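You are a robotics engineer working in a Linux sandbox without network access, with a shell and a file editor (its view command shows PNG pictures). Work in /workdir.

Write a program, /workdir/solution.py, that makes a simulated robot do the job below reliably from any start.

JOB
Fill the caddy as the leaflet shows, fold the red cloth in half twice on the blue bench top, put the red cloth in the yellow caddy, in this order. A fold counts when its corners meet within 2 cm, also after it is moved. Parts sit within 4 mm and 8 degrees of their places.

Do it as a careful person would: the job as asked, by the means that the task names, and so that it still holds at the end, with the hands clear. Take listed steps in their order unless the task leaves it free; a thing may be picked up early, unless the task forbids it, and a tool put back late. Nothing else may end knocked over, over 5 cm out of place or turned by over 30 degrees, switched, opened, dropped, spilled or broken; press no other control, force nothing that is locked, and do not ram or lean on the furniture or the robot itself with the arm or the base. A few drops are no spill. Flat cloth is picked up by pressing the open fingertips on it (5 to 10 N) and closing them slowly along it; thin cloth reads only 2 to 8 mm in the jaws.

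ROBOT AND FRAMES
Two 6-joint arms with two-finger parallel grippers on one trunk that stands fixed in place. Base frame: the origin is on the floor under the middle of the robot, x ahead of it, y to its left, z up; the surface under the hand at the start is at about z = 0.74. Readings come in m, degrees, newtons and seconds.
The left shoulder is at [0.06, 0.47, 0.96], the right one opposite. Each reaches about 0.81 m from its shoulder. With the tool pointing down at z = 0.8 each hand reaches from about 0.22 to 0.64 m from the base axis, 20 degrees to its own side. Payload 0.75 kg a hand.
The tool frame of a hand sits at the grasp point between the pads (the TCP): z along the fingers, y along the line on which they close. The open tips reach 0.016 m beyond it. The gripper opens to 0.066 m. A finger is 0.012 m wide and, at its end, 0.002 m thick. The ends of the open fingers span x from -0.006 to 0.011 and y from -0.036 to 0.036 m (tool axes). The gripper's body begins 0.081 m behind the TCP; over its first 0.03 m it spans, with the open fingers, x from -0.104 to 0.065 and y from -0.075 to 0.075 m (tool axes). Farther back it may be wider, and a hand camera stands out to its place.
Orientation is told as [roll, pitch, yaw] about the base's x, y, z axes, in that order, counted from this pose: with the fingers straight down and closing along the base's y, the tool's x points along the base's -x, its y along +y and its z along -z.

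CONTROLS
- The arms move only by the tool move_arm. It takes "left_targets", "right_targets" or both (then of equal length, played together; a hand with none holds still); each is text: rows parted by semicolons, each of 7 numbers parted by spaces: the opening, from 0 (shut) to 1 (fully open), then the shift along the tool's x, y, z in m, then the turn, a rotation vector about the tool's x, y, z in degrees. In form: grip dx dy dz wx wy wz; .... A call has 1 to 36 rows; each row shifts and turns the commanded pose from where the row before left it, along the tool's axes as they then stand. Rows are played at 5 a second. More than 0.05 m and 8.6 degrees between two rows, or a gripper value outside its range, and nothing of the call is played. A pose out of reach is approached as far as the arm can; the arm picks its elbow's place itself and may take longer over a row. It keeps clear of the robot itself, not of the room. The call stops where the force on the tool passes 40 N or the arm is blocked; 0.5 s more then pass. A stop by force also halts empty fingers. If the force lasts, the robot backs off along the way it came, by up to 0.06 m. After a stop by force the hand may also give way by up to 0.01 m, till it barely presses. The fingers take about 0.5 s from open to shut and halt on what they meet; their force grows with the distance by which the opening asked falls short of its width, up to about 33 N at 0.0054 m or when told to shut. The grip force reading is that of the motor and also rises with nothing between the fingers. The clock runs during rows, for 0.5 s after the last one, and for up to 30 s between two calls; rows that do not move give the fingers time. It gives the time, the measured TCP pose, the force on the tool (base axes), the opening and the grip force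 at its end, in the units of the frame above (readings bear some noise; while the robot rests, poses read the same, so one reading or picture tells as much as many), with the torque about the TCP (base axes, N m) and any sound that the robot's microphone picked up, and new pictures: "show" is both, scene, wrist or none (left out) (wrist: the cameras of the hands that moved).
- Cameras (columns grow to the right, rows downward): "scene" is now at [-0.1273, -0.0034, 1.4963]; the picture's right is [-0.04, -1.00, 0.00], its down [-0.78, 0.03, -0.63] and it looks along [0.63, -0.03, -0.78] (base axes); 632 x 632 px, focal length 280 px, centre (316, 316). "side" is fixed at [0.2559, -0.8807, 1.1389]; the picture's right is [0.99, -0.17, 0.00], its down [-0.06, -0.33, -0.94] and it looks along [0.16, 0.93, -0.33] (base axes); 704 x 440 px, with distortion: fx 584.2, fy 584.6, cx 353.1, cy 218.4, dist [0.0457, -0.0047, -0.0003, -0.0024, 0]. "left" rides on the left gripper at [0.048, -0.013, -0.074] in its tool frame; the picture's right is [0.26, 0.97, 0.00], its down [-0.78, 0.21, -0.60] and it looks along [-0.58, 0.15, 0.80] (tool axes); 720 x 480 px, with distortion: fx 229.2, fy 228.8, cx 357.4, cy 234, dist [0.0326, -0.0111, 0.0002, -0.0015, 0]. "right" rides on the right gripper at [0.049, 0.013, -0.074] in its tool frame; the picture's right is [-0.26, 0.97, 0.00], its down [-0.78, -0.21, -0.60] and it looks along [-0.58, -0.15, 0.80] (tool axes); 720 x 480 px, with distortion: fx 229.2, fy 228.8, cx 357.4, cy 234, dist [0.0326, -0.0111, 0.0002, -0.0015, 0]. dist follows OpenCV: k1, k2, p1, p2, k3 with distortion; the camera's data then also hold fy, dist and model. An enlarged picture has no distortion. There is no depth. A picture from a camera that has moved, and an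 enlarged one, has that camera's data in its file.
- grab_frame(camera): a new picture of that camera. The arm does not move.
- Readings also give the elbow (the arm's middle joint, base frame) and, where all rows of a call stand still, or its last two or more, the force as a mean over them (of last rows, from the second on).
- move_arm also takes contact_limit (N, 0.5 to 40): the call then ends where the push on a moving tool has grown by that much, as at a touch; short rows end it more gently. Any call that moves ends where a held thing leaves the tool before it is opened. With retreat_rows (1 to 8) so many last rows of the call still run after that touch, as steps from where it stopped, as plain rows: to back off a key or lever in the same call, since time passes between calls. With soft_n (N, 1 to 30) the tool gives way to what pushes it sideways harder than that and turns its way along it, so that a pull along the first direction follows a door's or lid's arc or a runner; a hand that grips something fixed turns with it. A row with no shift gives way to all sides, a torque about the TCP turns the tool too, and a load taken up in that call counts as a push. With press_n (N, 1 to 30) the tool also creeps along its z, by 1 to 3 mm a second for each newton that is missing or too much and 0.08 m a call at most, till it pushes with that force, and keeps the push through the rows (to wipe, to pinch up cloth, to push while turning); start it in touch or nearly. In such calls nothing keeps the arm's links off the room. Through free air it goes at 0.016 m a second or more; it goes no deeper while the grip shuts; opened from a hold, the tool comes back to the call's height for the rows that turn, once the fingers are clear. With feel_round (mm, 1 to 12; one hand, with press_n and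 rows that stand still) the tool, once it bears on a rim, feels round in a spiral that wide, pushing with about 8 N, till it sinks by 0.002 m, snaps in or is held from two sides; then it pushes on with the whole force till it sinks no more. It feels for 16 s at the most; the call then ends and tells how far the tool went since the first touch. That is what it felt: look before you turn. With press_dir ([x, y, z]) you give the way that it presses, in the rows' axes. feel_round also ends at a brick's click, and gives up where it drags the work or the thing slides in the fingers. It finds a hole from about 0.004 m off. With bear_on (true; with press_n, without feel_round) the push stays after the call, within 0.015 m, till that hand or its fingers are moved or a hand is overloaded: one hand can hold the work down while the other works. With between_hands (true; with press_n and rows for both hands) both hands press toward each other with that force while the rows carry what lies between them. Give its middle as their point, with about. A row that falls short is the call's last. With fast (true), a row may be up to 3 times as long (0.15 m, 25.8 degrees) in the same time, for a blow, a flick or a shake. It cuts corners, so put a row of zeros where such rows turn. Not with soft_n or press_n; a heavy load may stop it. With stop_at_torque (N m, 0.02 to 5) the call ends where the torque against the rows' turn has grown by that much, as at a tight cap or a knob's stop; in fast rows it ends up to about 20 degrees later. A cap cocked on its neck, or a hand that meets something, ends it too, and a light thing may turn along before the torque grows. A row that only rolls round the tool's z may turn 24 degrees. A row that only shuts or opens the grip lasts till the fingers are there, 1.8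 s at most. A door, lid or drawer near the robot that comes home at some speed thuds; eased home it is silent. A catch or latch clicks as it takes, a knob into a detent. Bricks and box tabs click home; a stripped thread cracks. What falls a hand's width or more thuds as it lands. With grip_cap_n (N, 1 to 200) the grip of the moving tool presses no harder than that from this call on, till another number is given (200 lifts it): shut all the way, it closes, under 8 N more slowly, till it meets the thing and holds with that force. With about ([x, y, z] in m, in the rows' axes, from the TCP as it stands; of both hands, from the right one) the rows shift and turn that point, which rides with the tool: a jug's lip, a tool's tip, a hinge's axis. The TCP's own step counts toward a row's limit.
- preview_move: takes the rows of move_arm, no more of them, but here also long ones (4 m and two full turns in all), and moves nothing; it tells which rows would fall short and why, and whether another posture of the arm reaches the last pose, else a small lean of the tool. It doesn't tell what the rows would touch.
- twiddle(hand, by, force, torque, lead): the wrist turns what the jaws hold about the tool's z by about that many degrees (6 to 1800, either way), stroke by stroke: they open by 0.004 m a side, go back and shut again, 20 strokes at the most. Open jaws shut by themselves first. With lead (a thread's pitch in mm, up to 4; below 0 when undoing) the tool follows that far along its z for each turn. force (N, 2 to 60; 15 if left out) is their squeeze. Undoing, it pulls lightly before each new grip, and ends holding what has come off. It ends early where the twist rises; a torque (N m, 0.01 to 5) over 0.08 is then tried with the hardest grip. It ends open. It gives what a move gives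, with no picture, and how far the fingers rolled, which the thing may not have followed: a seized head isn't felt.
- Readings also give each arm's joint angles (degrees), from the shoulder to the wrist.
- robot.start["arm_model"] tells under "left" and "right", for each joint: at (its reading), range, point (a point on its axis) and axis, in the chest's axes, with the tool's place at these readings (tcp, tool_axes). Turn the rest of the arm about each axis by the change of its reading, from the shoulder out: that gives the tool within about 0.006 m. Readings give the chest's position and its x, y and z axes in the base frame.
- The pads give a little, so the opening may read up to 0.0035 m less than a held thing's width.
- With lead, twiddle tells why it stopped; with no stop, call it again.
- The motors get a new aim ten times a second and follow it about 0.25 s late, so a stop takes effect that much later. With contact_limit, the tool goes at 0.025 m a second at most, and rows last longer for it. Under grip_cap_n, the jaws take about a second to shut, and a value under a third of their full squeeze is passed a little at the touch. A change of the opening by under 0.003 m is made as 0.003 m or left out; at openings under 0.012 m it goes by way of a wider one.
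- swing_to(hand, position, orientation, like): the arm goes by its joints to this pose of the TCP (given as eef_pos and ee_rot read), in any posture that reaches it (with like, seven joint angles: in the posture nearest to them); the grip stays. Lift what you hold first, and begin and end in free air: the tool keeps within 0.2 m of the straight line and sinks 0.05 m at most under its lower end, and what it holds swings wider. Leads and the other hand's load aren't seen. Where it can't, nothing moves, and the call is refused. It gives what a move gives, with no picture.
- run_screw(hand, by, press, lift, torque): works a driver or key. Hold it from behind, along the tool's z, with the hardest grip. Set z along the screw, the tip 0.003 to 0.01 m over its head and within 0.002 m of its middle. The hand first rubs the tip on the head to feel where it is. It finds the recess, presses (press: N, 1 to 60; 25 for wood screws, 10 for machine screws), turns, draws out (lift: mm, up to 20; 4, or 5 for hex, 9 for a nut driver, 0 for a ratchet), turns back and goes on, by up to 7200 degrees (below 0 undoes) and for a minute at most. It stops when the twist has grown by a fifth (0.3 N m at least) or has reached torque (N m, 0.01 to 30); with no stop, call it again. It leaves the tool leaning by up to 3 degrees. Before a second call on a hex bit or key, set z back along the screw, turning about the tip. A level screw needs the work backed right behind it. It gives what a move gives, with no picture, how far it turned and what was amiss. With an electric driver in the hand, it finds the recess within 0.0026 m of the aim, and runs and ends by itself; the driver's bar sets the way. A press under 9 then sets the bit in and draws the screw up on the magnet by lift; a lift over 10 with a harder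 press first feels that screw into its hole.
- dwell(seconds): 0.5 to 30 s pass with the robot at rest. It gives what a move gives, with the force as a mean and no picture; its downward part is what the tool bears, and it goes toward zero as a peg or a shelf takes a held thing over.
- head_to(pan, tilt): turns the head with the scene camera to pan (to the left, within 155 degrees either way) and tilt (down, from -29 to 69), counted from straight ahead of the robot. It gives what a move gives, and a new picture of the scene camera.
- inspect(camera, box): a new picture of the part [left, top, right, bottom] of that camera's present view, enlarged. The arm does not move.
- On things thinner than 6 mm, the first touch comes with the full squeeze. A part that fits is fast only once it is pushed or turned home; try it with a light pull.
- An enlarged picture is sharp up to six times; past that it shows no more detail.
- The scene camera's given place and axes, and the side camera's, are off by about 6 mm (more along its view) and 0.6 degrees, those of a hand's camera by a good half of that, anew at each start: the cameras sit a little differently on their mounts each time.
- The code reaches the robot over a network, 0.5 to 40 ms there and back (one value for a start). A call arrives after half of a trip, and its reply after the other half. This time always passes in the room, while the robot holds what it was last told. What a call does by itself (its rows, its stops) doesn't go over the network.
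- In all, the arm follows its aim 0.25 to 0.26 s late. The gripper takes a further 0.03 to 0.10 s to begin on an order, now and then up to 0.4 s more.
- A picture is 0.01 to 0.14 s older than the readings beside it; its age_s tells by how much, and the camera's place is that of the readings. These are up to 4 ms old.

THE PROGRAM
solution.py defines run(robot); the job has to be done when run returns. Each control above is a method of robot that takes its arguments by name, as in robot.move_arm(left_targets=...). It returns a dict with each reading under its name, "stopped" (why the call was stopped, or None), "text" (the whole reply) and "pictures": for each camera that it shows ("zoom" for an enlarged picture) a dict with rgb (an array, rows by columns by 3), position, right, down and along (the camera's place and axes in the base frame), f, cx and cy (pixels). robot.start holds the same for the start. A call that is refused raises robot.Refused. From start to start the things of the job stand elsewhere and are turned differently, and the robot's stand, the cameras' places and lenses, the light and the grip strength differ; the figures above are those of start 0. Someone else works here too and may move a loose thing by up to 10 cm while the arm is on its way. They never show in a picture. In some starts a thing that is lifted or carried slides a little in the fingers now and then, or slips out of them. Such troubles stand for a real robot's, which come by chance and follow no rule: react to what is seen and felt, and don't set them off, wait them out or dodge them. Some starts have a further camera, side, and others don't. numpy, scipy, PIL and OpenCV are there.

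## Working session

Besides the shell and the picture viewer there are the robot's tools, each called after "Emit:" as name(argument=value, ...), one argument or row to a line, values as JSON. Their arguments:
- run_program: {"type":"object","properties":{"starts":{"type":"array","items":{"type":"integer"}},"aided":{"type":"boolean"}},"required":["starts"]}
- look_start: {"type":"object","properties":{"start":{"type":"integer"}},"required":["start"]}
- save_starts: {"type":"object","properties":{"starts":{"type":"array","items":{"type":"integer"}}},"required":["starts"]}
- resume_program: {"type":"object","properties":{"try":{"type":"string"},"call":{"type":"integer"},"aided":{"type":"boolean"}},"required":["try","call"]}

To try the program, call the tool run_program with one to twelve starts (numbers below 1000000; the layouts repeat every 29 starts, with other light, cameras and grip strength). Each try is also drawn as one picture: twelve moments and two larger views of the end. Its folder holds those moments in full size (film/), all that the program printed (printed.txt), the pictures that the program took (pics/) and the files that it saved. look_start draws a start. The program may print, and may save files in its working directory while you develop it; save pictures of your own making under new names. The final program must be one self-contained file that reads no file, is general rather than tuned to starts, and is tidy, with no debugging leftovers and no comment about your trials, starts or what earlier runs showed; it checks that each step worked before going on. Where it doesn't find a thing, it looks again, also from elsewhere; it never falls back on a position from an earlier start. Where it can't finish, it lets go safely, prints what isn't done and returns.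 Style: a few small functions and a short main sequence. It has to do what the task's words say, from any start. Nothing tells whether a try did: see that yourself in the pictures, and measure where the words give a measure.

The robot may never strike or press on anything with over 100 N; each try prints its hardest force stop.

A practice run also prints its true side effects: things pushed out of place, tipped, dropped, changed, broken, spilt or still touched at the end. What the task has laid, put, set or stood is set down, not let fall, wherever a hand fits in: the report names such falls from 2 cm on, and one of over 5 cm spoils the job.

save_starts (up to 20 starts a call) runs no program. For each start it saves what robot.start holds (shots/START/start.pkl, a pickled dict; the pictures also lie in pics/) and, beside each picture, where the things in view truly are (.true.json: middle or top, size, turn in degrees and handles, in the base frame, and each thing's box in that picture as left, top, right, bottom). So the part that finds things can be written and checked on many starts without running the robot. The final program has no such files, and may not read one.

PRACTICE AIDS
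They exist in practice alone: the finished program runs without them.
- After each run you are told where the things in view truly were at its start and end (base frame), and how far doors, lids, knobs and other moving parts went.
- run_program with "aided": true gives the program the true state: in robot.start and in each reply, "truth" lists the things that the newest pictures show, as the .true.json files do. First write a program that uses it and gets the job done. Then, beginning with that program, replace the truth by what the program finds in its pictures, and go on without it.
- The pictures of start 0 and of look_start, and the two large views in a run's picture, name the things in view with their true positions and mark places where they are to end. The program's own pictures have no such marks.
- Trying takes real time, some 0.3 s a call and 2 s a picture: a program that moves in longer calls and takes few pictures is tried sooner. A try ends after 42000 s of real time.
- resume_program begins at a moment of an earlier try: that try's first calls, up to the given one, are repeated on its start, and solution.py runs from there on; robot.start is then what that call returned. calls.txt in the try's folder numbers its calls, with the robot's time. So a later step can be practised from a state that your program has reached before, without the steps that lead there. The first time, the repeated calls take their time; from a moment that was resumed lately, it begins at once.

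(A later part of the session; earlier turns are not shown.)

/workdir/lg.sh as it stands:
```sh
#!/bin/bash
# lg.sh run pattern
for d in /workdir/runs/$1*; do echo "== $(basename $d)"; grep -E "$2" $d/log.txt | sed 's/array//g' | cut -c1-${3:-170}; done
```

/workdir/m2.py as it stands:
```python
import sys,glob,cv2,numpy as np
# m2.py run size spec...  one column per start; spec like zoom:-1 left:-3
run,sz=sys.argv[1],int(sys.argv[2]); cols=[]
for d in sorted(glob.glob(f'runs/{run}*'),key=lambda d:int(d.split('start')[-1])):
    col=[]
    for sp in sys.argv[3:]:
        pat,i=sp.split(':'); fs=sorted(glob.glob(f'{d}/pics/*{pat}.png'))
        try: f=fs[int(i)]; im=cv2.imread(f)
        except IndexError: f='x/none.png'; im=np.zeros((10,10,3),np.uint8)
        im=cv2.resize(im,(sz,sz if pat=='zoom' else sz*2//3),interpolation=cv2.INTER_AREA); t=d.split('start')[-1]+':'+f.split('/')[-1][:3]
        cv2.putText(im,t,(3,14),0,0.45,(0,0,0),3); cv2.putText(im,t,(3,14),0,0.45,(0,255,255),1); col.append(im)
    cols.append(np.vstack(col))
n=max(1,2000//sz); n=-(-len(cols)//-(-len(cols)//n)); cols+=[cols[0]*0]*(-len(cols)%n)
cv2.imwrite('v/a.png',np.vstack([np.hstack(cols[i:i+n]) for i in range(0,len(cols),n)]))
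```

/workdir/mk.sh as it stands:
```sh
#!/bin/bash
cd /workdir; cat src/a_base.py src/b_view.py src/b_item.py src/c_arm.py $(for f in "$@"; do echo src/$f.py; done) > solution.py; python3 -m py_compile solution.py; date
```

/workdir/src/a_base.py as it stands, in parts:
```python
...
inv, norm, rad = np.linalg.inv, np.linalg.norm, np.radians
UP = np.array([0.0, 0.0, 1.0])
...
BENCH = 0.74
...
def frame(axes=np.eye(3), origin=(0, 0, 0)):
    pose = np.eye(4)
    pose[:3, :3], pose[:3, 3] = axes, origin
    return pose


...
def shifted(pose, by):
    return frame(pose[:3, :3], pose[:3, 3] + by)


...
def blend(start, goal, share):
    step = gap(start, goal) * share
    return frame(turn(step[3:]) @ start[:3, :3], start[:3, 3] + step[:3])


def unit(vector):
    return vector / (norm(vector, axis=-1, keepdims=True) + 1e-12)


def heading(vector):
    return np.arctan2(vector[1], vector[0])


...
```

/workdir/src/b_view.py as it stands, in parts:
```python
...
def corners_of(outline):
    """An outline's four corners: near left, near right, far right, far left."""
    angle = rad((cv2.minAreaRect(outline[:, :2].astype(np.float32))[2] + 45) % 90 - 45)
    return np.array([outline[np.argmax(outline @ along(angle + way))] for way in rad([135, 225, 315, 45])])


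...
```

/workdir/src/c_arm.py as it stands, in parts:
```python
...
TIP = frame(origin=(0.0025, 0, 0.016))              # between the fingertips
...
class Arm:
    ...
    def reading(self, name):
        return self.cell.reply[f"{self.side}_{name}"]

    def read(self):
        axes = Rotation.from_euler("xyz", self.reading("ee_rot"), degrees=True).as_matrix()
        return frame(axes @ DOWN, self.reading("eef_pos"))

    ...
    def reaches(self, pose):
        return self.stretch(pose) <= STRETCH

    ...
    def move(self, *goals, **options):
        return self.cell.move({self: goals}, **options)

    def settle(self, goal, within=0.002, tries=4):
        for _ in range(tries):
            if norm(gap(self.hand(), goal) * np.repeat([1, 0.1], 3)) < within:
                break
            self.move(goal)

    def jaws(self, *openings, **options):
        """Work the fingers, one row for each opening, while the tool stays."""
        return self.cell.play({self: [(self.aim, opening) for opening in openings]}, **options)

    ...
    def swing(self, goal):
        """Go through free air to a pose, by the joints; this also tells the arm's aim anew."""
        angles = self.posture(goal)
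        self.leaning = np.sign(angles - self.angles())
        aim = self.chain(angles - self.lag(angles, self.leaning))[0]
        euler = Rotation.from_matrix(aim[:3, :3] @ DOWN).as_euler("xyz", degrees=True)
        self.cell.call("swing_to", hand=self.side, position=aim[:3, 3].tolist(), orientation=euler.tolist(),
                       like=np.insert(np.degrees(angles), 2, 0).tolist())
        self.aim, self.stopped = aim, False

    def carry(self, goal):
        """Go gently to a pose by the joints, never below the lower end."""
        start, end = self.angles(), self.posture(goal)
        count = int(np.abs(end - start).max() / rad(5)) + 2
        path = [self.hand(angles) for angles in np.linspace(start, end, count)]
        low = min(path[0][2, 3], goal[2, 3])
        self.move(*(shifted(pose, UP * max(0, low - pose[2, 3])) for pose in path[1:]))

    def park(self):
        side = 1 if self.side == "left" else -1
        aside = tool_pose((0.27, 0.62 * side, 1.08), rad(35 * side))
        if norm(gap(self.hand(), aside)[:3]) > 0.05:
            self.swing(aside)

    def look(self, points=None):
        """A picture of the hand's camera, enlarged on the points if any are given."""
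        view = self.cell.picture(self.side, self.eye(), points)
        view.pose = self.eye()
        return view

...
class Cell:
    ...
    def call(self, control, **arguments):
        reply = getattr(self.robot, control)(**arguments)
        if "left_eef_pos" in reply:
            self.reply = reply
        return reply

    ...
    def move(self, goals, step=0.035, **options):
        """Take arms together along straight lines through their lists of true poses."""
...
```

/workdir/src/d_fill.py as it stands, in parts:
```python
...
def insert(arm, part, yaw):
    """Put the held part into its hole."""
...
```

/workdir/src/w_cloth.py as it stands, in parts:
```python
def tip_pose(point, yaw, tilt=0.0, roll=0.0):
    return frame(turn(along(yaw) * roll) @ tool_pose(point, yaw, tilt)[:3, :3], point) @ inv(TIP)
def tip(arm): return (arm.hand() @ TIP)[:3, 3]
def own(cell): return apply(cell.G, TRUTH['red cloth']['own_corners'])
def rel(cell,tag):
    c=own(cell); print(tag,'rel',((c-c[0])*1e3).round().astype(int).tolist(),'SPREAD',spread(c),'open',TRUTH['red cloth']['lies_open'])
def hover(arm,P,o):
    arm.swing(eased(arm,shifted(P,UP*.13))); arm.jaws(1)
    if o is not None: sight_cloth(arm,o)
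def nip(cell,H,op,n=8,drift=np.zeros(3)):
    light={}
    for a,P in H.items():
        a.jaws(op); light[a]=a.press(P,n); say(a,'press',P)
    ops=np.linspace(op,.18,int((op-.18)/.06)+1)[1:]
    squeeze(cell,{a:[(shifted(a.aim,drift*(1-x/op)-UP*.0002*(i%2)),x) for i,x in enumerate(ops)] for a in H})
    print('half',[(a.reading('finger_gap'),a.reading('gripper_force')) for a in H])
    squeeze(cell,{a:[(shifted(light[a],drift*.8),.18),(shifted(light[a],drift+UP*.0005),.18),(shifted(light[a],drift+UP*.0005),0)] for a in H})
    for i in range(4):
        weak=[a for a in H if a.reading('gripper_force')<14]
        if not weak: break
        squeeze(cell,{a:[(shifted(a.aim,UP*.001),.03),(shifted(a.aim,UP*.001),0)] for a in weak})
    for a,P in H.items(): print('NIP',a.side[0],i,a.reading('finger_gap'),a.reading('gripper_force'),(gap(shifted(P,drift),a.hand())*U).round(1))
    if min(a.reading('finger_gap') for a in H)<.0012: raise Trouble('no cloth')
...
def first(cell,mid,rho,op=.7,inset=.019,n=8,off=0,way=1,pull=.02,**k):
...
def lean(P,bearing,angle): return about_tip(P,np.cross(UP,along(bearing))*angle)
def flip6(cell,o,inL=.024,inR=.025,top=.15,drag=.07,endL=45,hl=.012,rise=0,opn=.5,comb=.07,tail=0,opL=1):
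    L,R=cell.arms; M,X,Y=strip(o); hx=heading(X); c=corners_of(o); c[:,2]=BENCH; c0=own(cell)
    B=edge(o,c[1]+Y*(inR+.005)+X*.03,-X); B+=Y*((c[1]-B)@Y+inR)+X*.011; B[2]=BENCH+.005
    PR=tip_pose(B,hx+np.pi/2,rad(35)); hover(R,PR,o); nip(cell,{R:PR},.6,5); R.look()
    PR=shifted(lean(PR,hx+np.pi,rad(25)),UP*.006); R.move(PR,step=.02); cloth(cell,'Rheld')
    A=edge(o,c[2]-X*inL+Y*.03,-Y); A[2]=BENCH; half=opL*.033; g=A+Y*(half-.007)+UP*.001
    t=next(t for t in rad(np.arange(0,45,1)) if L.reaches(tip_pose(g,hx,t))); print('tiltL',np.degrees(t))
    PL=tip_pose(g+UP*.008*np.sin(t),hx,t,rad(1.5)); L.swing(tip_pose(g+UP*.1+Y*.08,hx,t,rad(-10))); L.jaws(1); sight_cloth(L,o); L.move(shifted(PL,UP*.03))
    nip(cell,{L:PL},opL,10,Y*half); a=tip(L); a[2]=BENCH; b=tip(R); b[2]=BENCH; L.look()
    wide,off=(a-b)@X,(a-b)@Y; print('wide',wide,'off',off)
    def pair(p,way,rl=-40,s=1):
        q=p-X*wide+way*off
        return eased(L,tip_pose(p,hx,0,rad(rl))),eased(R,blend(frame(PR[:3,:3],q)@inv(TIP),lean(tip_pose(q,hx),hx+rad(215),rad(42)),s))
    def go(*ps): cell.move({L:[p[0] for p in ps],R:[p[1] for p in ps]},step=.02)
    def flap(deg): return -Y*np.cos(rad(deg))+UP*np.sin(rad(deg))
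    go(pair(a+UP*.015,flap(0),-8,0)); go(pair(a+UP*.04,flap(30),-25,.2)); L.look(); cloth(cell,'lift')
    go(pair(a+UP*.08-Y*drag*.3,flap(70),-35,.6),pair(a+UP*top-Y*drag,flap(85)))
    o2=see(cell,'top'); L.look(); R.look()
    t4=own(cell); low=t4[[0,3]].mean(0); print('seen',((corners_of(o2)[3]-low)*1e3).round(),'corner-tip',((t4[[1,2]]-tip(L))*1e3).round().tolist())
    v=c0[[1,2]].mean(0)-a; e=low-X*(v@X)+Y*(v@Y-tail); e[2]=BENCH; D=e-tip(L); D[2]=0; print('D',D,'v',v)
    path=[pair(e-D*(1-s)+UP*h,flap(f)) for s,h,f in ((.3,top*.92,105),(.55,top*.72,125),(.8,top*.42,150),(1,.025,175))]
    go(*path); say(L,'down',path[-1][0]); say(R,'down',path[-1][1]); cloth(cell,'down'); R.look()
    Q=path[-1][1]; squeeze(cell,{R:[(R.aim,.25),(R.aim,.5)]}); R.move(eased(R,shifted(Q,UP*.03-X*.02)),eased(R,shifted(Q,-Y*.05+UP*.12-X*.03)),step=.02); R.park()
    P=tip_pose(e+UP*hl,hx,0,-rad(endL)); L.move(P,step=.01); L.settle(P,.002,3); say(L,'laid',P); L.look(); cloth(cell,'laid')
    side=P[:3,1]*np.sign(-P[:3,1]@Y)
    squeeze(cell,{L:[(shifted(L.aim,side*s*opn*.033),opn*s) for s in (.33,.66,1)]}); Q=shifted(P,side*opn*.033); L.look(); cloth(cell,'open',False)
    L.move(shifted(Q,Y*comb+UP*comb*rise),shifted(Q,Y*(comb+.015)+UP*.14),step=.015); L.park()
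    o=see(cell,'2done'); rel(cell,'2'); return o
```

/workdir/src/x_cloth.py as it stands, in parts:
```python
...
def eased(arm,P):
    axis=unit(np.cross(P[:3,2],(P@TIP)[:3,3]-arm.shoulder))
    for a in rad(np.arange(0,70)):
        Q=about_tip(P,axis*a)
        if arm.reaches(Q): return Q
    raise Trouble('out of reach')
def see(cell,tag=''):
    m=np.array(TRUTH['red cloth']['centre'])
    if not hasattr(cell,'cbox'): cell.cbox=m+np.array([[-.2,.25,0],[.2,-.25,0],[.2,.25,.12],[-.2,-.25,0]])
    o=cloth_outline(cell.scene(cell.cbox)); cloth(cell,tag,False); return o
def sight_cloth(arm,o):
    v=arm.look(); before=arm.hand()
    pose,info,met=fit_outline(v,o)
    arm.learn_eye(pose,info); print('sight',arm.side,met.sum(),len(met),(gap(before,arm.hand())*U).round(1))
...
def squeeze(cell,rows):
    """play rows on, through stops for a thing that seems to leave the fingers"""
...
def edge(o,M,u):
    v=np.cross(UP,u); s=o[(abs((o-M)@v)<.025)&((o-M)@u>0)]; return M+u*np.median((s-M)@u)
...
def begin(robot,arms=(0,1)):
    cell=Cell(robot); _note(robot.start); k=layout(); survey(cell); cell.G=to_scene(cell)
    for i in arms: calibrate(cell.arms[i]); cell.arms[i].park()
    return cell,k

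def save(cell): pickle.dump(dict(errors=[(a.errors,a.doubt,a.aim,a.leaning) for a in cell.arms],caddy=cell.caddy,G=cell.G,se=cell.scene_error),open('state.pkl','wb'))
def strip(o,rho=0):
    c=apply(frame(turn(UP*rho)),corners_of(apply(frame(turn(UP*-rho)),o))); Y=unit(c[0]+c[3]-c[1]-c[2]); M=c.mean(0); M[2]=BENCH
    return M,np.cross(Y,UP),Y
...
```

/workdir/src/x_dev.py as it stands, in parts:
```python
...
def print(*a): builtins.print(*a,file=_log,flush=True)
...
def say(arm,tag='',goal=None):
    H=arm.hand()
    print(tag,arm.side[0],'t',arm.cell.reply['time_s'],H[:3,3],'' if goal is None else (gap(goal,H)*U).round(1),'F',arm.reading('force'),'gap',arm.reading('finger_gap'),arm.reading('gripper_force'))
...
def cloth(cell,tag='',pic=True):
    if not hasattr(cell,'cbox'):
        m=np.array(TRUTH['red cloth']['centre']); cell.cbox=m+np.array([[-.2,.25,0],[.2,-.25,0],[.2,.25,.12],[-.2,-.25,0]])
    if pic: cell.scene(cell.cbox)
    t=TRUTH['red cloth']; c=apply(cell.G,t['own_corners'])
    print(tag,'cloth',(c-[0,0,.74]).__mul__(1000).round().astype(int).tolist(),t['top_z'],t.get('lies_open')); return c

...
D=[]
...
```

View /workdir/v/a.png

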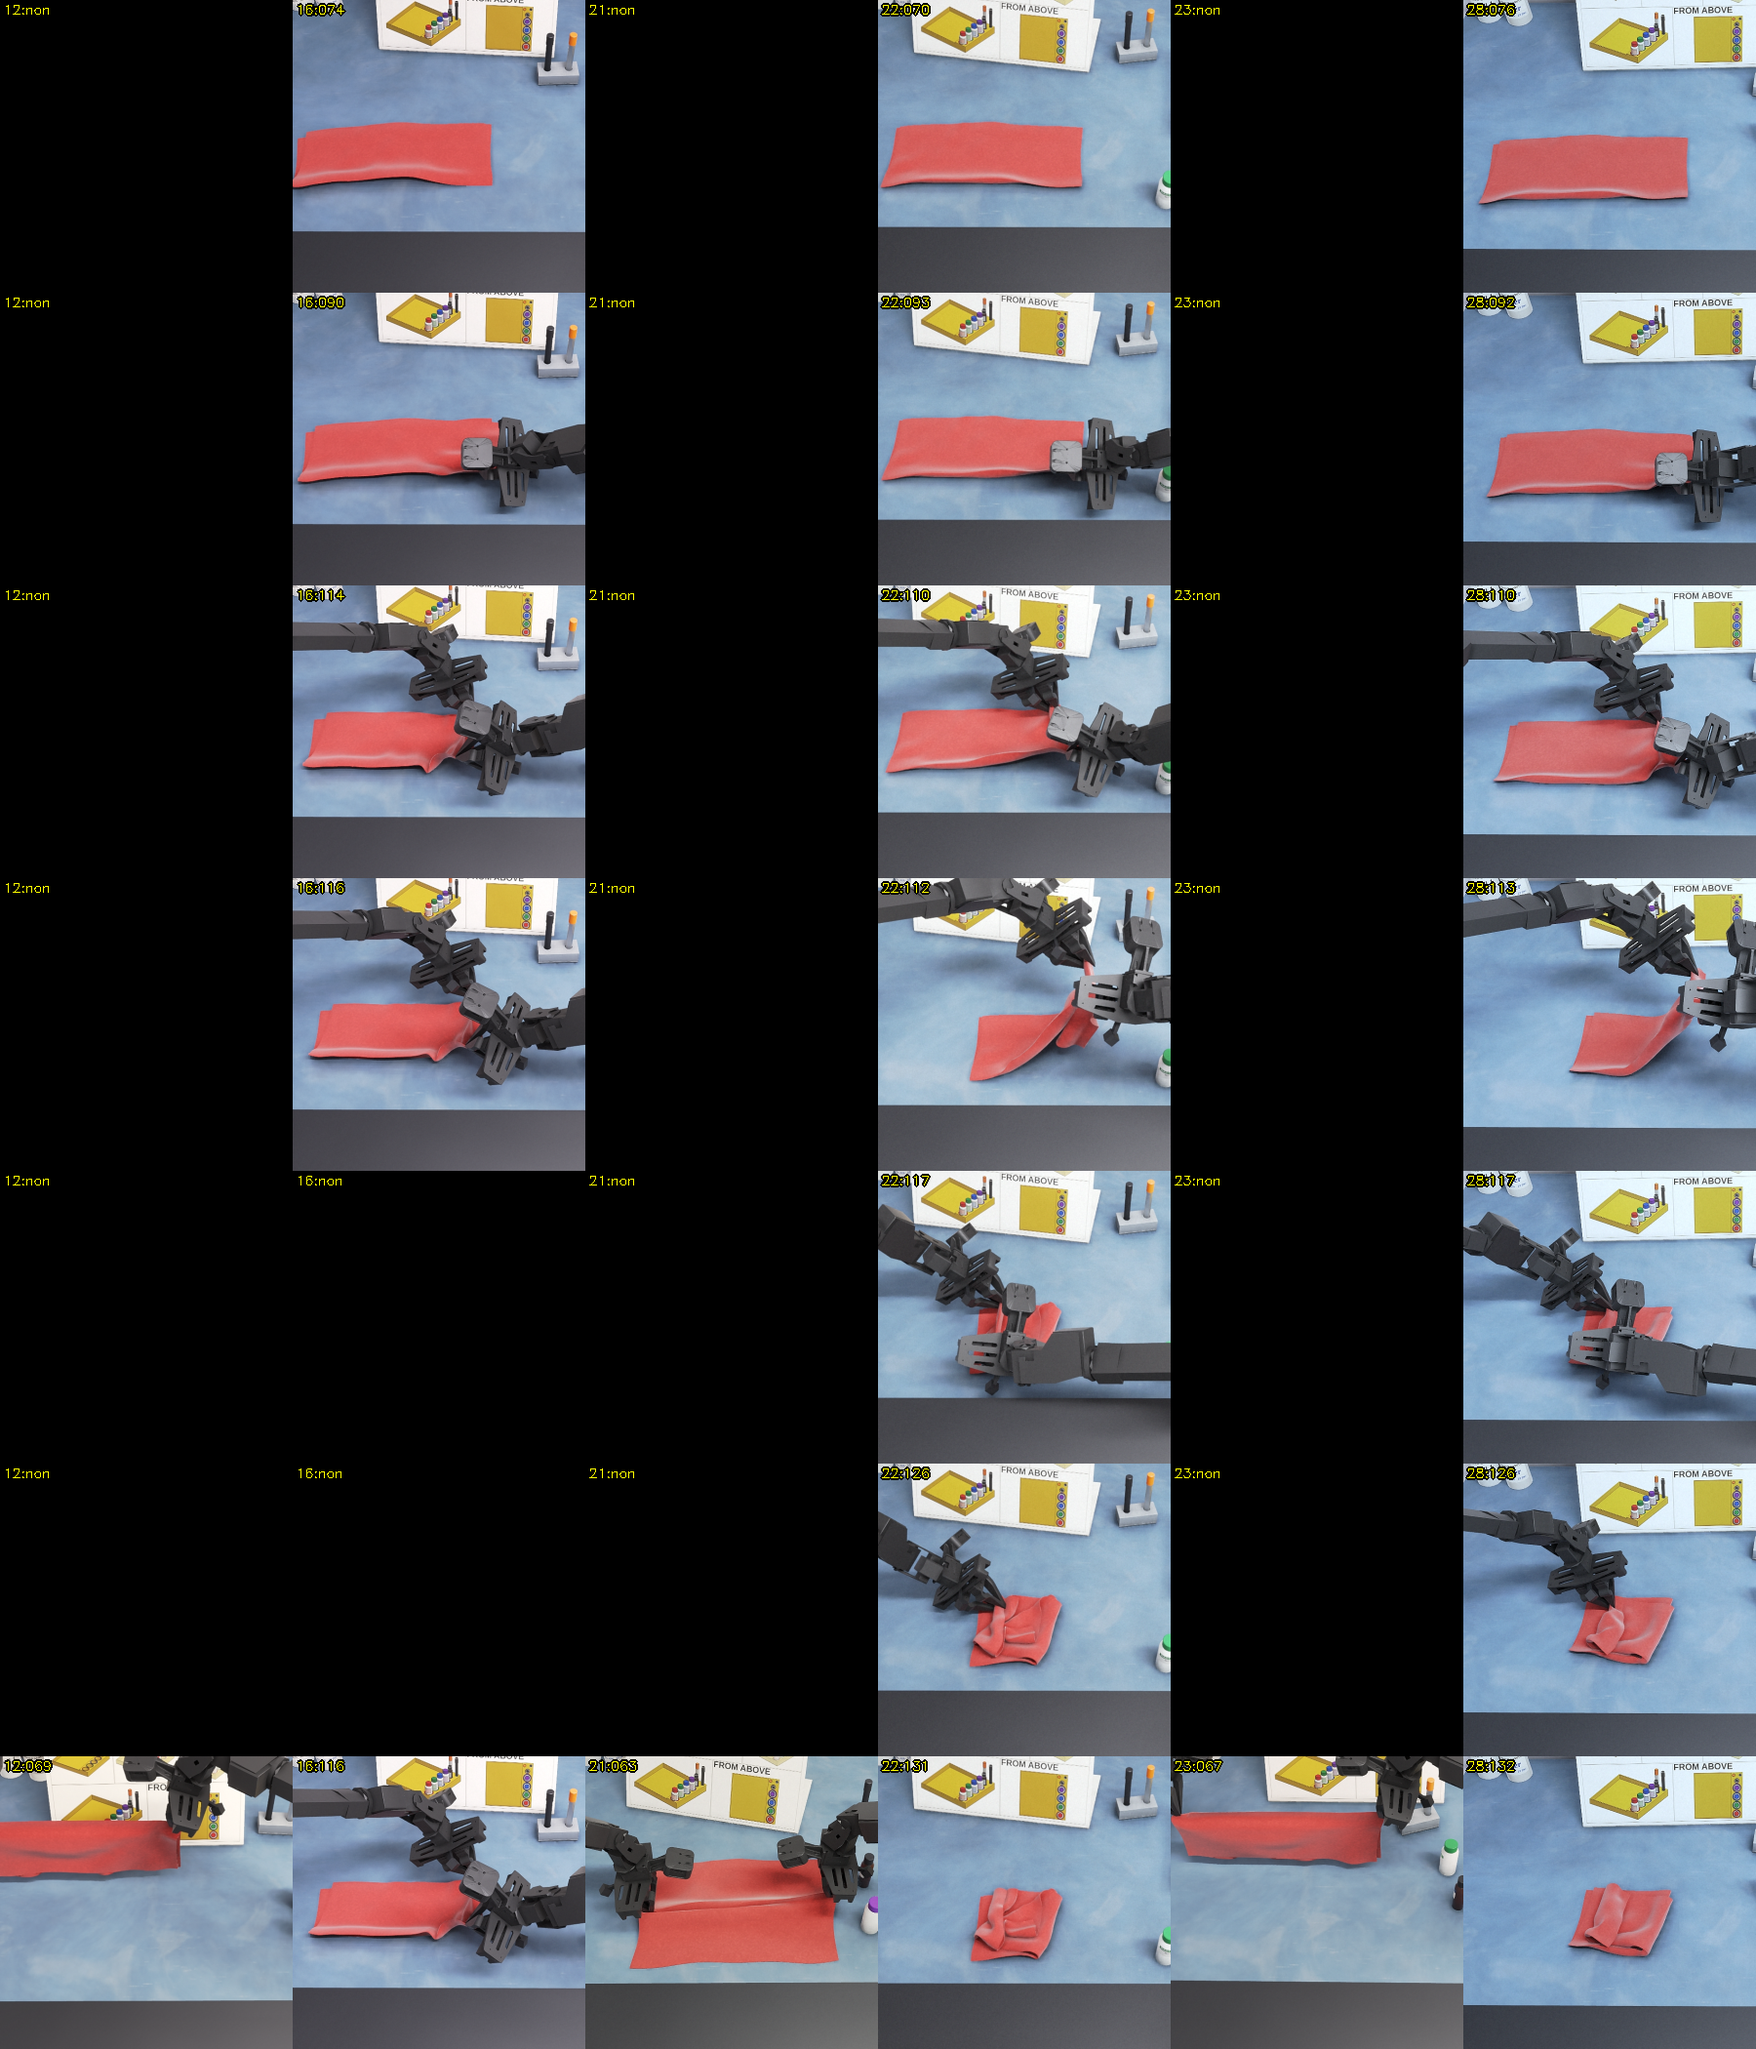

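```bash
cd /workdir; python3 - <<'E'
s=open('src/c_arm.py').read()
s=s.replace('''        self.cell.call("swing_to", hand=self.side, position=aim[:3, 3].tolist(), orientation=euler.tolist(),
                       like=np.insert(np.degrees(angles), 2, 0).tolist())
        self.aim, self.stopped = aim, False
''','''        try:
            self.cell.call("swing_to", hand=self.side, position=aim[:3, 3].tolist(), orientation=euler.tolist(),
                           like=np.insert(np.degrees(angles), 2, 0).tolist())
            self.aim, self.stopped = aim, False
        except self.cell.robot.Refused:
            self.carry(goal)
''')
open('src/c_arm.py','w').write(s)
s=open('src/w_cloth.py').read()
s=s[:s.index('def flip6(')]
a=s.index("    for i in range(4):\n        weak"); b=s.index("    for a,P in H.items(): print('NIP'")
s=s[:a]+"""    for i,x in enumerate((.07,.09,.055,.12,.03,0)):
        weak=[a for a in H if a.reading('gripper_force')<14]
        if not weak or not x: break
        was=[(a.reading('finger_gap'),a.reading('gripper_force')) for a in weak]
        squeeze(cell,{a:[(a.aim,x),(a.aim,0)] for a in weak}); print('FIRM',x,was,[(a.reading('finger_gap'),a.reading('gripper_force')) for a in weak])
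"""+s[b:]
s+='''
def flip7(cell,o,d=.025,inR=.02,top=.175,drag=.07,endL=50,hl=.012,tail=.03,tiltR=35,out=(0,1)):
    L,R=cell.arms; M,X,Y=strip(o); hx=heading(X); c=corners_of(o); c[:,2]=BENCH; c0=own(cell)
    bis=unit(X-Y); C=c0[[1,2]].mean(0); C[2]=BENCH; g=C-bis*d; yaw=heading(bis)
    t=next(t for t in rad(np.arange(-20,45,1)) if L.reaches(tip_pose(g,yaw,t))); print('tiltL',np.degrees(t))
    PL=tip_pose(g+UP*.008*abs(np.sin(t)),yaw,t); hover(L,PL,o); nip(cell,{L:PL},1,6); L.look(); a=tip(L); a[2]=BENCH
    P1=shifted(lean(PL,hx+rad(80),rad(40)),UP*.02); L.move(shifted(PL,UP*.008),eased(L,P1),step=.02); L.look(); o1=see(cell,'Lheld')
    c1=corners_of(o1); c1[:,2]=BENCH; print('moved',((c1[1]-c[1])*1e3).round())
    B=edge(o1,c1[1]+Y*(inR+.005)+X*.03,-X); B+=Y*((c1[1]-B)@Y+inR)+X*.011; B[2]=BENCH+.005
    PR=tip_pose(B,hx+np.pi/2,rad(tiltR)); R.swing(shifted(PR,UP*.1-Y*.06-X*.02)); R.jaws(1); sight_cloth(R,o); R.move(shifted(PR,UP*.03)); nip(cell,{R:PR},.6,5); R.look()
    b=tip(R); b[2]=BENCH; wide=(a-b)@X; print('wide',wide,'off',(a-b)@Y)
    fwd=unit(X+Y)
    def lpose(p,s):
        E=tip_pose(p,heading(-fwd),rad(endL)); return eased(L,blend(frame(P1[:3,:3],p),E@TIP,s)@inv(TIP))
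    def pair(p,s,u=1):
        q=p-X*wide
        return lpose(p,s),eased(R,blend(frame(PR[:3,:3],q),lean(tip_pose(q,hx),hx+rad(215),rad(42))@TIP,u)@inv(TIP))
    def go(*ps): cell.move({L:[p[0] for p in ps],R:[p[1] for p in ps]},step=.02)
    go(pair(a+UP*.025,0,0)); go(pair(a+UP*.06,.1,.2),pair(a+UP*.11-Y*drag*.3,.2,.6),pair(a+UP*top-Y*drag,.4))
    o2=see(cell,'top'); L.look(); R.look()
    t4=own(cell); low=t4[[0,3]].mean(0); print('seen',((corners_of(o2)[3]-low)*1e3).round(),'corner-tip',((t4[[1,2]]-tip(L))*1e3).round().tolist())
    e=low-fwd*tail; e[2]=BENCH; D=e-tip(L); D[2]=0; print('D',D)
    path=[pair(e-D*(1-s)+UP*h,w) for s,h,w in ((.3,top*.92,.6),(.55,top*.72,.8),(.8,top*.42,1),(1,.025,1))]
    go(*path); say(L,'down',path[-1][0]); say(R,'down',path[-1][1]); cloth(cell,'down'); R.look()
    Q=path[-1][1]; squeeze(cell,{R:[(R.aim,.25),(R.aim,.6)]}); R.move(eased(R,shifted(Q,UP*.03-X*.01)),eased(R,shifted(Q,-Y*.05+UP*.12-X*.02)),step=.02); R.park()
    P=lpose(e+UP*hl,1); L.move(P,step=.01); L.settle(P,.002,3); say(L,'laid',P); L.look(); cloth(cell,'laid')
    squeeze(cell,{L:[(L.aim,x) for x in (.25,.5,.75,1)]}); L.look(); cloth(cell,'open',False)
    L.move(shifted(P,(fwd*out[0]+UP*out[1])*.05),shifted(P,fwd*.05+UP*.14),step=.015); L.park()
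    o=see(cell,'2done'); rel(cell,'2'); return o
'''
open('src/w_cloth.py','w').write(s)
E
cat > src/e22.py <<'E'
@guarded
def run(robot):
    cell,k=begin(robot); L,R=cell.arms; rho=0
    kw={12:dict(),16:dict(),22:dict(out=(1,.1)),21:dict(out=(1,.1)),23:dict(hl=.025,endL=60),28:dict(hl=.025,endL=60)}[k]; print(kw)
    o=first(cell,(.39,.2),rho,way=-1); save(cell)
    o=flip7(cell,o,**kw)
E
./mk.sh x_dev x_cloth w_cloth e22
```

```text
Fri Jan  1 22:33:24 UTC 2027
```

Emit:
run_program(
  starts=[12,16,21,22,23,28],
  aided=true,
)

```text
start 12: the program ran to its end; ended at 138 s after 106 calls; force stops 0; side effects: none; picture: runs/038_start12/film.png
truly, at the start (base frame, m): red capped bottle middle [0.269, -0.446, 0.782], turned -63.0 degrees; green capped bottle middle [0.274, -0.356, 0.782], turned -107.0 degrees; blue capped bottle middle [0.263, -0.554, 0.782], turned -49.0 degrees; purple capped bottle middle [0.42, -0.227, 0.782], turned 9.0 degrees; small spirit bottle middle [0.35, -0.222, 0.785], turned 122.0 degrees; thermometer case middle [0.643, -0.229, 0.807], turned -94.0 degrees; black labelling marker middle [0.646, -0.181, 0.807], turned -94.0 degrees; red cloth middle [0.415, 0.072, 0.741], its own corners [[0.259, 0.269, 0.741], [0.263, -0.113, 0.742], [0.562, -0.119, 0.741], [0.558, 0.263, 0.741]], 100% lying open; blue bench top top [0.56, -0.095, 0.74], turned -90.0 degrees; yellow caddy top [0.467, -0.477, 0.745], turned 75.0 degrees; yellow caddy middle [0.474, -0.45, 0.757], turned 75.0 degrees; leaflet middle [0.682, 0.089, 0.873], turned -89.0 degrees; pen stand middle [0.645, -0.205, 0.755], turned -94.0 degrees
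truly, at the end (base frame, m): red capped bottle middle [0.269, -0.446, 0.782], turned -63.0 degrees; green capped bottle middle [0.274, -0.356, 0.782], turned -107.0 degrees; blue capped bottle middle [0.263, -0.554, 0.782], turned -49.0 degrees; purple capped bottle middle [0.42, -0.227, 0.782], turned 9.0 degrees; small spirit bottle middle [0.35, -0.222, 0.785], turned 122.0 degrees; thermometer case middle [0.643, -0.229, 0.807], turned -94.0 degrees; black labelling marker middle [0.646, -0.181, 0.807], turned -94.0 degrees; red cloth middle [0.392, 0.152, 0.748], its own corners [[0.452, 0.227, 0.741], [0.465, 0.2, 0.761], [0.491, 0.206, 0.77], [0.455, 0.214, 0.742]], 25% lying open; blue bench top top [0.56, -0.095, 0.74], turned -90.0 degrees; yellow caddy top [0.467, -0.477, 0.745], turned 75.0 degrees; yellow caddy middle [0.474, -0.45, 0.757], turned 75.0 degrees

start 16: the program ran to its end; ended at 147 s after 107 calls; force stops 0; side effects: none; picture: runs/038_start16/film.png
truly, at the start (base frame, m): red capped bottle middle [0.245, -0.377, 0.782], turned -179.0 degrees; green capped bottle middle [0.29, -0.186, 0.782], turned -55.0 degrees; blue capped bottle middle [0.268, -0.467, 0.782], turned 67.0 degrees; purple capped bottle middle [0.285, -0.256, 0.782], turned -70.0 degrees; small spirit bottle middle [0.296, -0.33, 0.785], turned 51.0 degrees; thermometer case middle [0.594, -0.124, 0.807], turned -88.0 degrees; black labelling marker middle [0.593, -0.076, 0.807], turned -88.0 degrees; red cloth middle [0.383, 0.118, 0.741], its own corners [[0.239, 0.324, 0.741], [0.221, -0.058, 0.742], [0.518, -0.081, 0.741], [0.537, 0.3, 0.741]], 100% lying open; blue bench top top [0.56, 0.005, 0.74], turned -90.0 degrees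; yellow caddy top [0.521, -0.32, 0.745], turned -121.0 degrees; yellow caddy middle [0.507, -0.344, 0.757], turned -121.0 degrees; pen stand middle [0.593, -0.1, 0.755], turned -88.0 degrees; leaflet middle [0.765, 0.106, 0.873], turned -94.0 degrees
truly, at the end (base frame, m): red capped bottle middle [0.245, -0.377, 0.782], turned -179.0 degrees; green capped bottle middle [0.29, -0.186, 0.782], turned -55.0 degrees; blue capped bottle middle [0.268, -0.467, 0.782], turned 67.0 degrees; purple capped bottle middle [0.285, -0.256, 0.782], turned -70.0 degrees; small spirit bottle middle [0.296, -0.33, 0.785], turned 51.0 degrees; thermometer case middle [0.594, -0.124, 0.807], turned -88.0 degrees; black labelling marker middle [0.593, -0.076, 0.807], turned -88.0 degrees; red cloth middle [0.403, 0.155, 0.751], its own corners [[0.459, 0.227, 0.741], [0.449, 0.203, 0.764], [0.477, 0.243, 0.756], [0.466, 0.21, 0.743]], 27% lying open; blue bench top top [0.56, 0.005, 0.74], turned -90.0 degrees; yellow caddy top [0.521, -0.32, 0.745], turned -121.0 degrees

start 21: the program ran to its end; ended at 146 s after 109 calls; force stops 0; side effects: none; picture: runs/038_start21/film.png
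truly, at the start (base frame, m): red capped bottle middle [0.276, -0.443, 0.782], turned 178.0 degrees; green capped bottle middle [0.284, -0.244, 0.782], turned 101.0 degrees; blue capped bottle middle [0.326, -0.587, 0.782], turned 141.0 degrees; purple capped bottle middle [0.334, -0.172, 0.782], turned 89.0 degrees; small spirit bottle middle [0.439, -0.173, 0.785], turned -179.0 degrees; thermometer case middle [0.614, -0.236, 0.807], turned -87.0 degrees; black labelling marker middle [0.612, -0.188, 0.807], turned -87.0 degrees; red cloth middle [0.377, 0.079, 0.741], its own corners [[0.209, 0.266, 0.741], [0.237, -0.115, 0.742], [0.536, -0.102, 0.741], [0.508, 0.278, 0.741]], 100% lying open; blue bench top top [0.56, -0.045, 0.74], turned -90.0 degrees; yellow caddy top [0.447, -0.434, 0.745], turned 91.0 degrees; yellow caddy middle [0.447, -0.406, 0.757], turned 91.0 degrees; pen stand middle [0.613, -0.212, 0.755], turned -87.0 degrees
truly, at the end (base frame, m): red capped bottle middle [0.276, -0.443, 0.782], turned 178.0 degrees; green capped bottle middle [0.284, -0.244, 0.782], turned 101.0 degrees; blue capped bottle middle [0.326, -0.587, 0.782], turned 141.0 degrees; purple capped bottle middle [0.334, -0.172, 0.782], turned 89.0 degrees; small spirit bottle middle [0.439, -0.173, 0.785], turned -179.0 degrees; thermometer case middle [0.614, -0.236, 0.807], turned -87.0 degrees; black labelling marker middle [0.612, -0.188, 0.807], turned -87.0 degrees; red cloth middle [0.427, 0.184, 0.751], its own corners [[0.492, 0.265, 0.741], [0.431, 0.131, 0.769], [0.524, 0.252, 0.773], [0.497, 0.249, 0.742]], 25% lying open; blue bench top top [0.56, -0.045, 0.74], turned -90.0 degrees; yellow caddy top [0.447, -0.434, 0.745], turned 91.0 degrees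; yellow caddy middle [0.447, -0.406, 0.757], turned 91.0 degrees

start 22: the program ran to its end; ended at 143 s after 102 calls; force stops 0; side effects: none; picture: runs/038_start22/film.png
truly, at the start (base frame, m): red capped bottle middle [0.297, -0.306, 0.782], turned -107.0 degrees; green capped bottle middle [0.274, -0.135, 0.782], turned -90.0 degrees; blue capped bottle middle [0.319, -0.209, 0.782], turned -173.0 degrees; purple capped bottle middle [0.34, -0.522, 0.782], turned 178.0 degrees; small spirit bottle middle [0.29, -0.4, 0.785], turned 161.0 degrees; thermometer case middle [0.663, -0.127, 0.807], turned -81.0 degrees; black labelling marker middle [0.655, -0.08, 0.807], turned -81.0 degrees; red cloth middle [0.388, 0.114, 0.741], its own corners [[0.209, 0.29, 0.741], [0.261, -0.089, 0.742], [0.558, -0.057, 0.741], [0.506, 0.321, 0.741]], 100% lying open; blue bench top top [0.56, 0.005, 0.74], turned -90.0 degrees; yellow caddy top [0.554, -0.321, 0.745], turned 172.0 degrees; yellow caddy middle [0.526, -0.317, 0.757], turned 172.0 degrees; pen stand middle [0.659, -0.104, 0.755], turned -81.0 degrees; leaflet middle [0.727, 0.201, 0.873], turned -99.0 degrees
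truly, at the end (base frame, m): red capped bottle middle [0.297, -0.306, 0.782], turned -107.0 degrees; green capped bottle middle [0.274, -0.135, 0.782], turned -90.0 degrees; blue capped bottle middle [0.319, -0.209, 0.782], turned -173.0 degrees; purple capped bottle middle [0.34, -0.522, 0.782], turned 178.0 degrees; small spirit bottle middle [0.29, -0.4, 0.785], turned 161.0 degrees; thermometer case middle [0.663, -0.127, 0.807], turned -81.0 degrees; black labelling marker middle [0.655, -0.08, 0.807], turned -81.0 degrees; red cloth middle [0.446, 0.134, 0.748], its own corners [[0.508, 0.213, 0.741], [0.385, 0.137, 0.766], [0.533, 0.237, 0.754], [0.51, 0.205, 0.742]], 27% lying open; blue bench top top [0.56, 0.005, 0.74], turned -90.0 degrees; yellow caddy top [0.554, -0.321, 0.745], turned 172.0 degrees

start 23: the program ran to its end; ended at 147 s after 107 calls; force stops 0; side effects: none; picture: runs/038_start23/film.png
truly, at the start (base frame, m): red capped bottle middle [0.268, -0.536, 0.782], turned 158.0 degrees; green capped bottle middle [0.476, -0.12, 0.782], turned 154.0 degrees; blue capped bottle middle [0.276, -0.342, 0.782], turned -62.0 degrees; purple capped bottle middle [0.237, -0.421, 0.782], turned -87.0 degrees; small spirit bottle middle [0.385, -0.136, 0.785], turned 146.0 degrees; thermometer case middle [0.615, -0.082, 0.807], turned -71.0 degrees; black labelling marker middle [0.599, -0.037, 0.807], turned -71.0 degrees; red cloth middle [0.385, 0.134, 0.741], its own corners [[0.227, 0.329, 0.741], [0.236, -0.053, 0.742], [0.534, -0.055, 0.741], [0.526, 0.327, 0.741]], 100% lying open; blue bench top top [0.56, 0.005, 0.74], turned -90.0 degrees; yellow caddy top [0.453, -0.36, 0.745], turned 12.0 degrees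; pen stand middle [0.607, -0.06, 0.755], turned -71.0 degrees; yellow caddy middle [0.48, -0.354, 0.757], turned 12.0 degrees; leaflet middle [0.773, 0.085, 0.873], turned -90.0 degrees
truly, at the end (base frame, m): red capped bottle middle [0.268, -0.536, 0.782], turned 158.0 degrees; green capped bottle middle [0.476, -0.12, 0.782], turned 154.0 degrees; blue capped bottle middle [0.276, -0.342, 0.782], turned -62.0 degrees; purple capped bottle middle [0.237, -0.421, 0.782], turned -87.0 degrees; small spirit bottle middle [0.385, -0.136, 0.785], turned 146.0 degrees; thermometer case middle [0.615, -0.082, 0.807], turned -71.0 degrees; black labelling marker middle [0.599, -0.037, 0.807], turned -71.0 degrees; red cloth middle [0.41, 0.125, 0.75], its own corners [[0.469, 0.195, 0.741], [0.442, 0.136, 0.751], [0.435, 0.124, 0.754], [0.476, 0.175, 0.742]], 26% lying open; blue bench top top [0.56, 0.005, 0.74], turned -90.0 degrees; yellow caddy top [0.453, -0.36, 0.745], turned 12.0 degrees

start 28: the program ran to its end; ended at 143 s after 109 calls; force stops 0; side effects: none; picture: runs/038_start28/film.png
truly, at the start (base frame, m): red capped bottle middle [0.336, -0.406, 0.782], turned -97.0 degrees; green capped bottle middle [0.446, -0.541, 0.782], turned -136.0 degrees; blue capped bottle middle [0.352, -0.308, 0.782], turned -153.0 degrees; purple capped bottle middle [0.453, -0.121, 0.782], turned -34.0 degrees; small spirit bottle middle [0.337, -0.247, 0.785], turned 89.0 degrees; thermometer case middle [0.589, -0.17, 0.807], turned -99.0 degrees; black labelling marker middle [0.596, -0.122, 0.807], turned -99.0 degrees; red cloth middle [0.419, 0.154, 0.741], its own corners [[0.247, 0.337, 0.741], [0.284, -0.044, 0.742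], [0.582, -0.024, 0.741], [0.545, 0.356, 0.741]], 100% lying open; blue bench top top [0.56, 0.005, 0.74], turned -90.0 degrees; yellow caddy top [0.593, -0.339, 0.745], turned -178.0 degrees; pen stand middle [0.593, -0.146, 0.755], turned -99.0 degrees; yellow caddy middle [0.565, -0.34, 0.757], turned -178.0 degrees; leaflet middle [0.758, 0.078, 0.873], turned -88.0 degrees
truly, at the end (base frame, m): red capped bottle middle [0.336, -0.406, 0.782], turned -97.0 degrees; green capped bottle middle [0.446, -0.541, 0.782], turned -136.0 degrees; blue capped bottle middle [0.352, -0.308, 0.782], turned -153.0 degrees; purple capped bottle middle [0.453, -0.121, 0.782], turned -34.0 degrees; small spirit bottle middle [0.337, -0.247, 0.785], turned 89.0 degrees; thermometer case middle [0.589, -0.17, 0.807], turned -99.0 degrees; black labelling marker middle [0.596, -0.122, 0.807], turned -99.0 degrees; red cloth middle [0.4, 0.174, 0.752], its own corners [[0.474, 0.256, 0.741], [0.309, 0.132, 0.751], [0.499, 0.259, 0.763], [0.483, 0.232, 0.741]], 26% lying open; blue bench top top [0.56, 0.005, 0.74], turned -90.0 degrees; yellow caddy top [0.593, -0.339, 0.745], turned -178.0 degrees
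```

```bash
cd /workdir; ./lg.sh 038 'FOLD1|FIRM|STOP.*(force|block)|Trouble|Refused|corner-tip|wide|Lheld|SPREAD|^down [lr]|^open' 150; python3 m2.py 038 280 zoom:11 zoom:12 zoom:13 zoom:14 zoom:-1
```

```text
== 038_start12
FIRM 0.07 [(0.003, 5.1)] [(0.0026, 24.3)]
FOLD1 dx 4 4 dy -13 -9 top 0.759 0.52
Lheld cloth [[476, 380, 1], [452, 25, 21], [459, 21, 27], [480, 367, 2]] 0.773 0.48
FIRM 0.07 [(0.0037, 8.5)] [(0.0033, 24.0)]
wide 0.08279382583342797 off 0.002652405777808879
seen [-4.  7.  0.] corner-tip [[3.0, -10.0, 8.0], [6.0, -15.0, 16.0]]
down l t 121.4 [0.474 0.171 0.776] [-0.4 -2.6 -1.3 -0.4 -0.1 -0. ] F [-4.2, -0.4, 5.1] gap 0.0037 23.8
down r t 121.4 [0.382 0.158 0.779] [ 4.6 -2.4  0.8 -0.6  0.1 -0.3] F [-5.3, -18.6, 5.8] gap 0.003 23.7
open cloth [[461, 227, 1], [448, 173, 14], [450, 168, 19], [464, 214, 2]] 0.781 0.24
2 rel [[0, 0, 0], [13, -27, 20], [39, -21, 29], [3, -13, 1]] SPREAD 53 open 0.25
== 038_start16
FIRM 0.07 [(0.0028, 3.8), (0.0028, 6.7)] [(0.0024, 28.1), (0.0024, 28.5)]
FOLD1 dx 6 -2 dy -14 -13 top 0.759 0.52
FIRM 0.07 [(0.0024, 3.6)] [(0.0018, 28.2)]
Lheld cloth [[474, 377, 1], [459, 11, 36], [463, 8, 39], [481, 361, 3]] 0.783 0.5
wide 0.08390732509348318 off 0.019198792117079127
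seen [-2.  7.  0.] corner-tip [[6.0, -10.0, 2.0], [8.0, -14.0, 6.0]]
down l t 124.9 [0.448 0.189 0.775] [-2.  -4.  -2.2 -0.1  0.1 -0.2] F [1.0, -2.8, 5.6] gap 0.0018 28.4
down r t 124.9 [0.362 0.175 0.781] [10.8 -3.7  3.3  0.3 -0.3 -0.2] F [-2.1, -19.5, 5.8] gap 0.0024 27.9
open cloth [[461, 217, 1], [450, 178, 23], [425, 206, 36], [467, 200, 3]] 0.781 0.25
2 rel [[0, 0, 0], [-10, -24, 23], [18, 16, 15], [7, -17, 2]] SPREAD 49 open 0.27
== 038_start21
FIRM 0.07 [(0.0032, 8.1), (0.0029, 6.0)] [(0.0026, 32.8), (0.0026, 33.3)]
FOLD1 dx 7 1 dy -16 -10 top 0.759 0.53
FIRM 0.07 [(0.0038, 9.9)] [(0.0029, 33.1)]
Lheld cloth [[475, 389, 1], [433, 27, 19], [446, 31, 29], [480, 376, 2]] 0.77 0.48
wide 0.09693447091652135 off 0.008146934449489955
seen [-4.  7.  0.] corner-tip [[-58.0, -0.0, -117.0], [9.0, -17.0, 23.0]]
down l t 128.4 [0.471 0.179 0.776] [-0.8 -0.3 -1.6  0.2  0.1 -1. ] F [-11.1, -6.2, 9.9] gap 0.0029 33.2
down r t 128.4 [0.381 0.16  0.78 ] [21.5 -9.5  2.3 -0.2 -0.4 -1.7] F [9.8, -19.4, 4.5] gap 0.0026 33.1
open cloth [[489, 209, 1], [411, 84, 30], [469, 179, 55], [490, 192, 2]] 0.795 0.24
2 rel [[0, 0, 0], [-61, -134, 28], [32, -13, 32], [5, -16, 1]] SPREAD 153 open 0.25
== 038_start22
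FIRM 0.07 [(0.0029, 4.6), (0.0028, 8.8)] [(0.0024, 30.1), (0.0024, 30.3)]
FOLD1 dx 0 2 dy -6 -2 top 0.762 0.48
FIRM 0.07 [(0.0045, 8.4)] [(0.0037, 30.0)]
Lheld cloth [[453, 379, 1], [470, 26, 32], [468, 20, 29], [453, 373, 3]] 0.773 0.44
FIRM 0.07 [(0.0043, 9.7)] [(0.0033, 30.1)]
wide 0.07936073616568697 off 0.02289818691046275
seen [-4.  4.  0.] corner-tip [[6.0, -18.0, 18.0], [7.0, -15.0, 19.0]]
down l t 121.0 [0.463 0.185 0.774] [-0.5  1.2 -3.  -0.   0.2 -0.9] F [-3.7, -4.1, 6.4] gap 0.003 30.2
down r t 121.0 [0.378 0.16  0.776] [ 7.3 -5.1 -1.7 -0.7 -0.  -1.2] F [1.7, -20.1, 5.1] gap 0.0031 30.3
open cloth [[508, 199, 1], [383, 130, 25], [463, 165, 42], [510, 191, 2]] 0.782 0.22
2 rel [[0, 0, 0], [-123, -76, 25], [25, 24, 13], [2, -8, 1]] SPREAD 179 open 0.27
== 038_start23
FIRM 0.07 [(0.0041, 7.2), (0.0029, 6.4)] [(0.0026, 23.3), (0.0026, 23.1)]
FOLD1 dx 7 2 dy -14 -10 top 0.759 0.52
Lheld cloth [[462, 367, 1], [457, 16, 26], [474, 12, 46], [470, 348, 2]] 0.786 0.48
FIRM 0.07 [(0.0032, 5.2)] [(0.0026, 22.9)]
wide 0.07778133515481328 off 0.016461042236493986
seen [-6.  9.  0.] corner-tip [[4.0, -1.0, 7.0], [14.0, -6.0, 32.0]]
down l t 127.4 [0.472 0.171 0.775] [ 1.1 -3.6 -0.6 -0.2 -0.3 -0.4] F [-1.7, -3.5, 6.7] gap 0.0031 22.8
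down r t 127.4 [0.387 0.149 0.78 ] [ 8.5 -5.1  1.9 -0.1 -0.3 -0.9] F [-0.9, -16.4, 2.9] gap 0.0026 22.6
open cloth [[481, 207, 1], [454, 148, 12], [443, 136, 15], [488, 187, 2]] 0.793 0.26
2 rel [[0, 0, 0], [-27, -59, 10], [-34, -71, 13], [7, -20, 1]] SPREAD 80 open 0.26
== 038_start28
FIRM 0.07 [(0.0034, 3.3), (0.0031, 5.2)] [(0.002, 22.4), (0.0026, 22.0)]
FOLD1 dx 6 1 dy -9 -4 top 0.765 0.51
FIRM 0.07 [(0.0034, 8.3)] [(0.0031, 21.7)]
Lheld cloth [[478, 408, 1], [435, 46, 1], [436, 51, 29], [491, 385, 1]] 0.772 0.49
wide 0.08613644806185045 off -0.012007678819593161
seen [-6. 12.  1.] corner-tip [[-129.0, 7.0, -115.0], [9.0, -18.0, 17.0]]
down l t 121.9 [0.463 0.193 0.795] [ -6.9 -22.7  19.5   0.8   0.1  -0.6] F [-21.6, -0.2, 6.4] gap 0.0031 22.6
down r t 121.9 [0.371 0.169 0.803] [  2.9 -33.8  27.3  -9.5   2.4  -6.3] F [7.1, -4.1, 2.5] gap 0.0026 22.0
open cloth [[477, 241, 1], [311, 118, 11], [432, 213, 45], [486, 216, 1]] 0.79 0.24
2 rel [[0, 0, 0], [-166, -122, 10], [25, 3, 22], [9, -24, 0]] SPREAD 229 open 0.26
```

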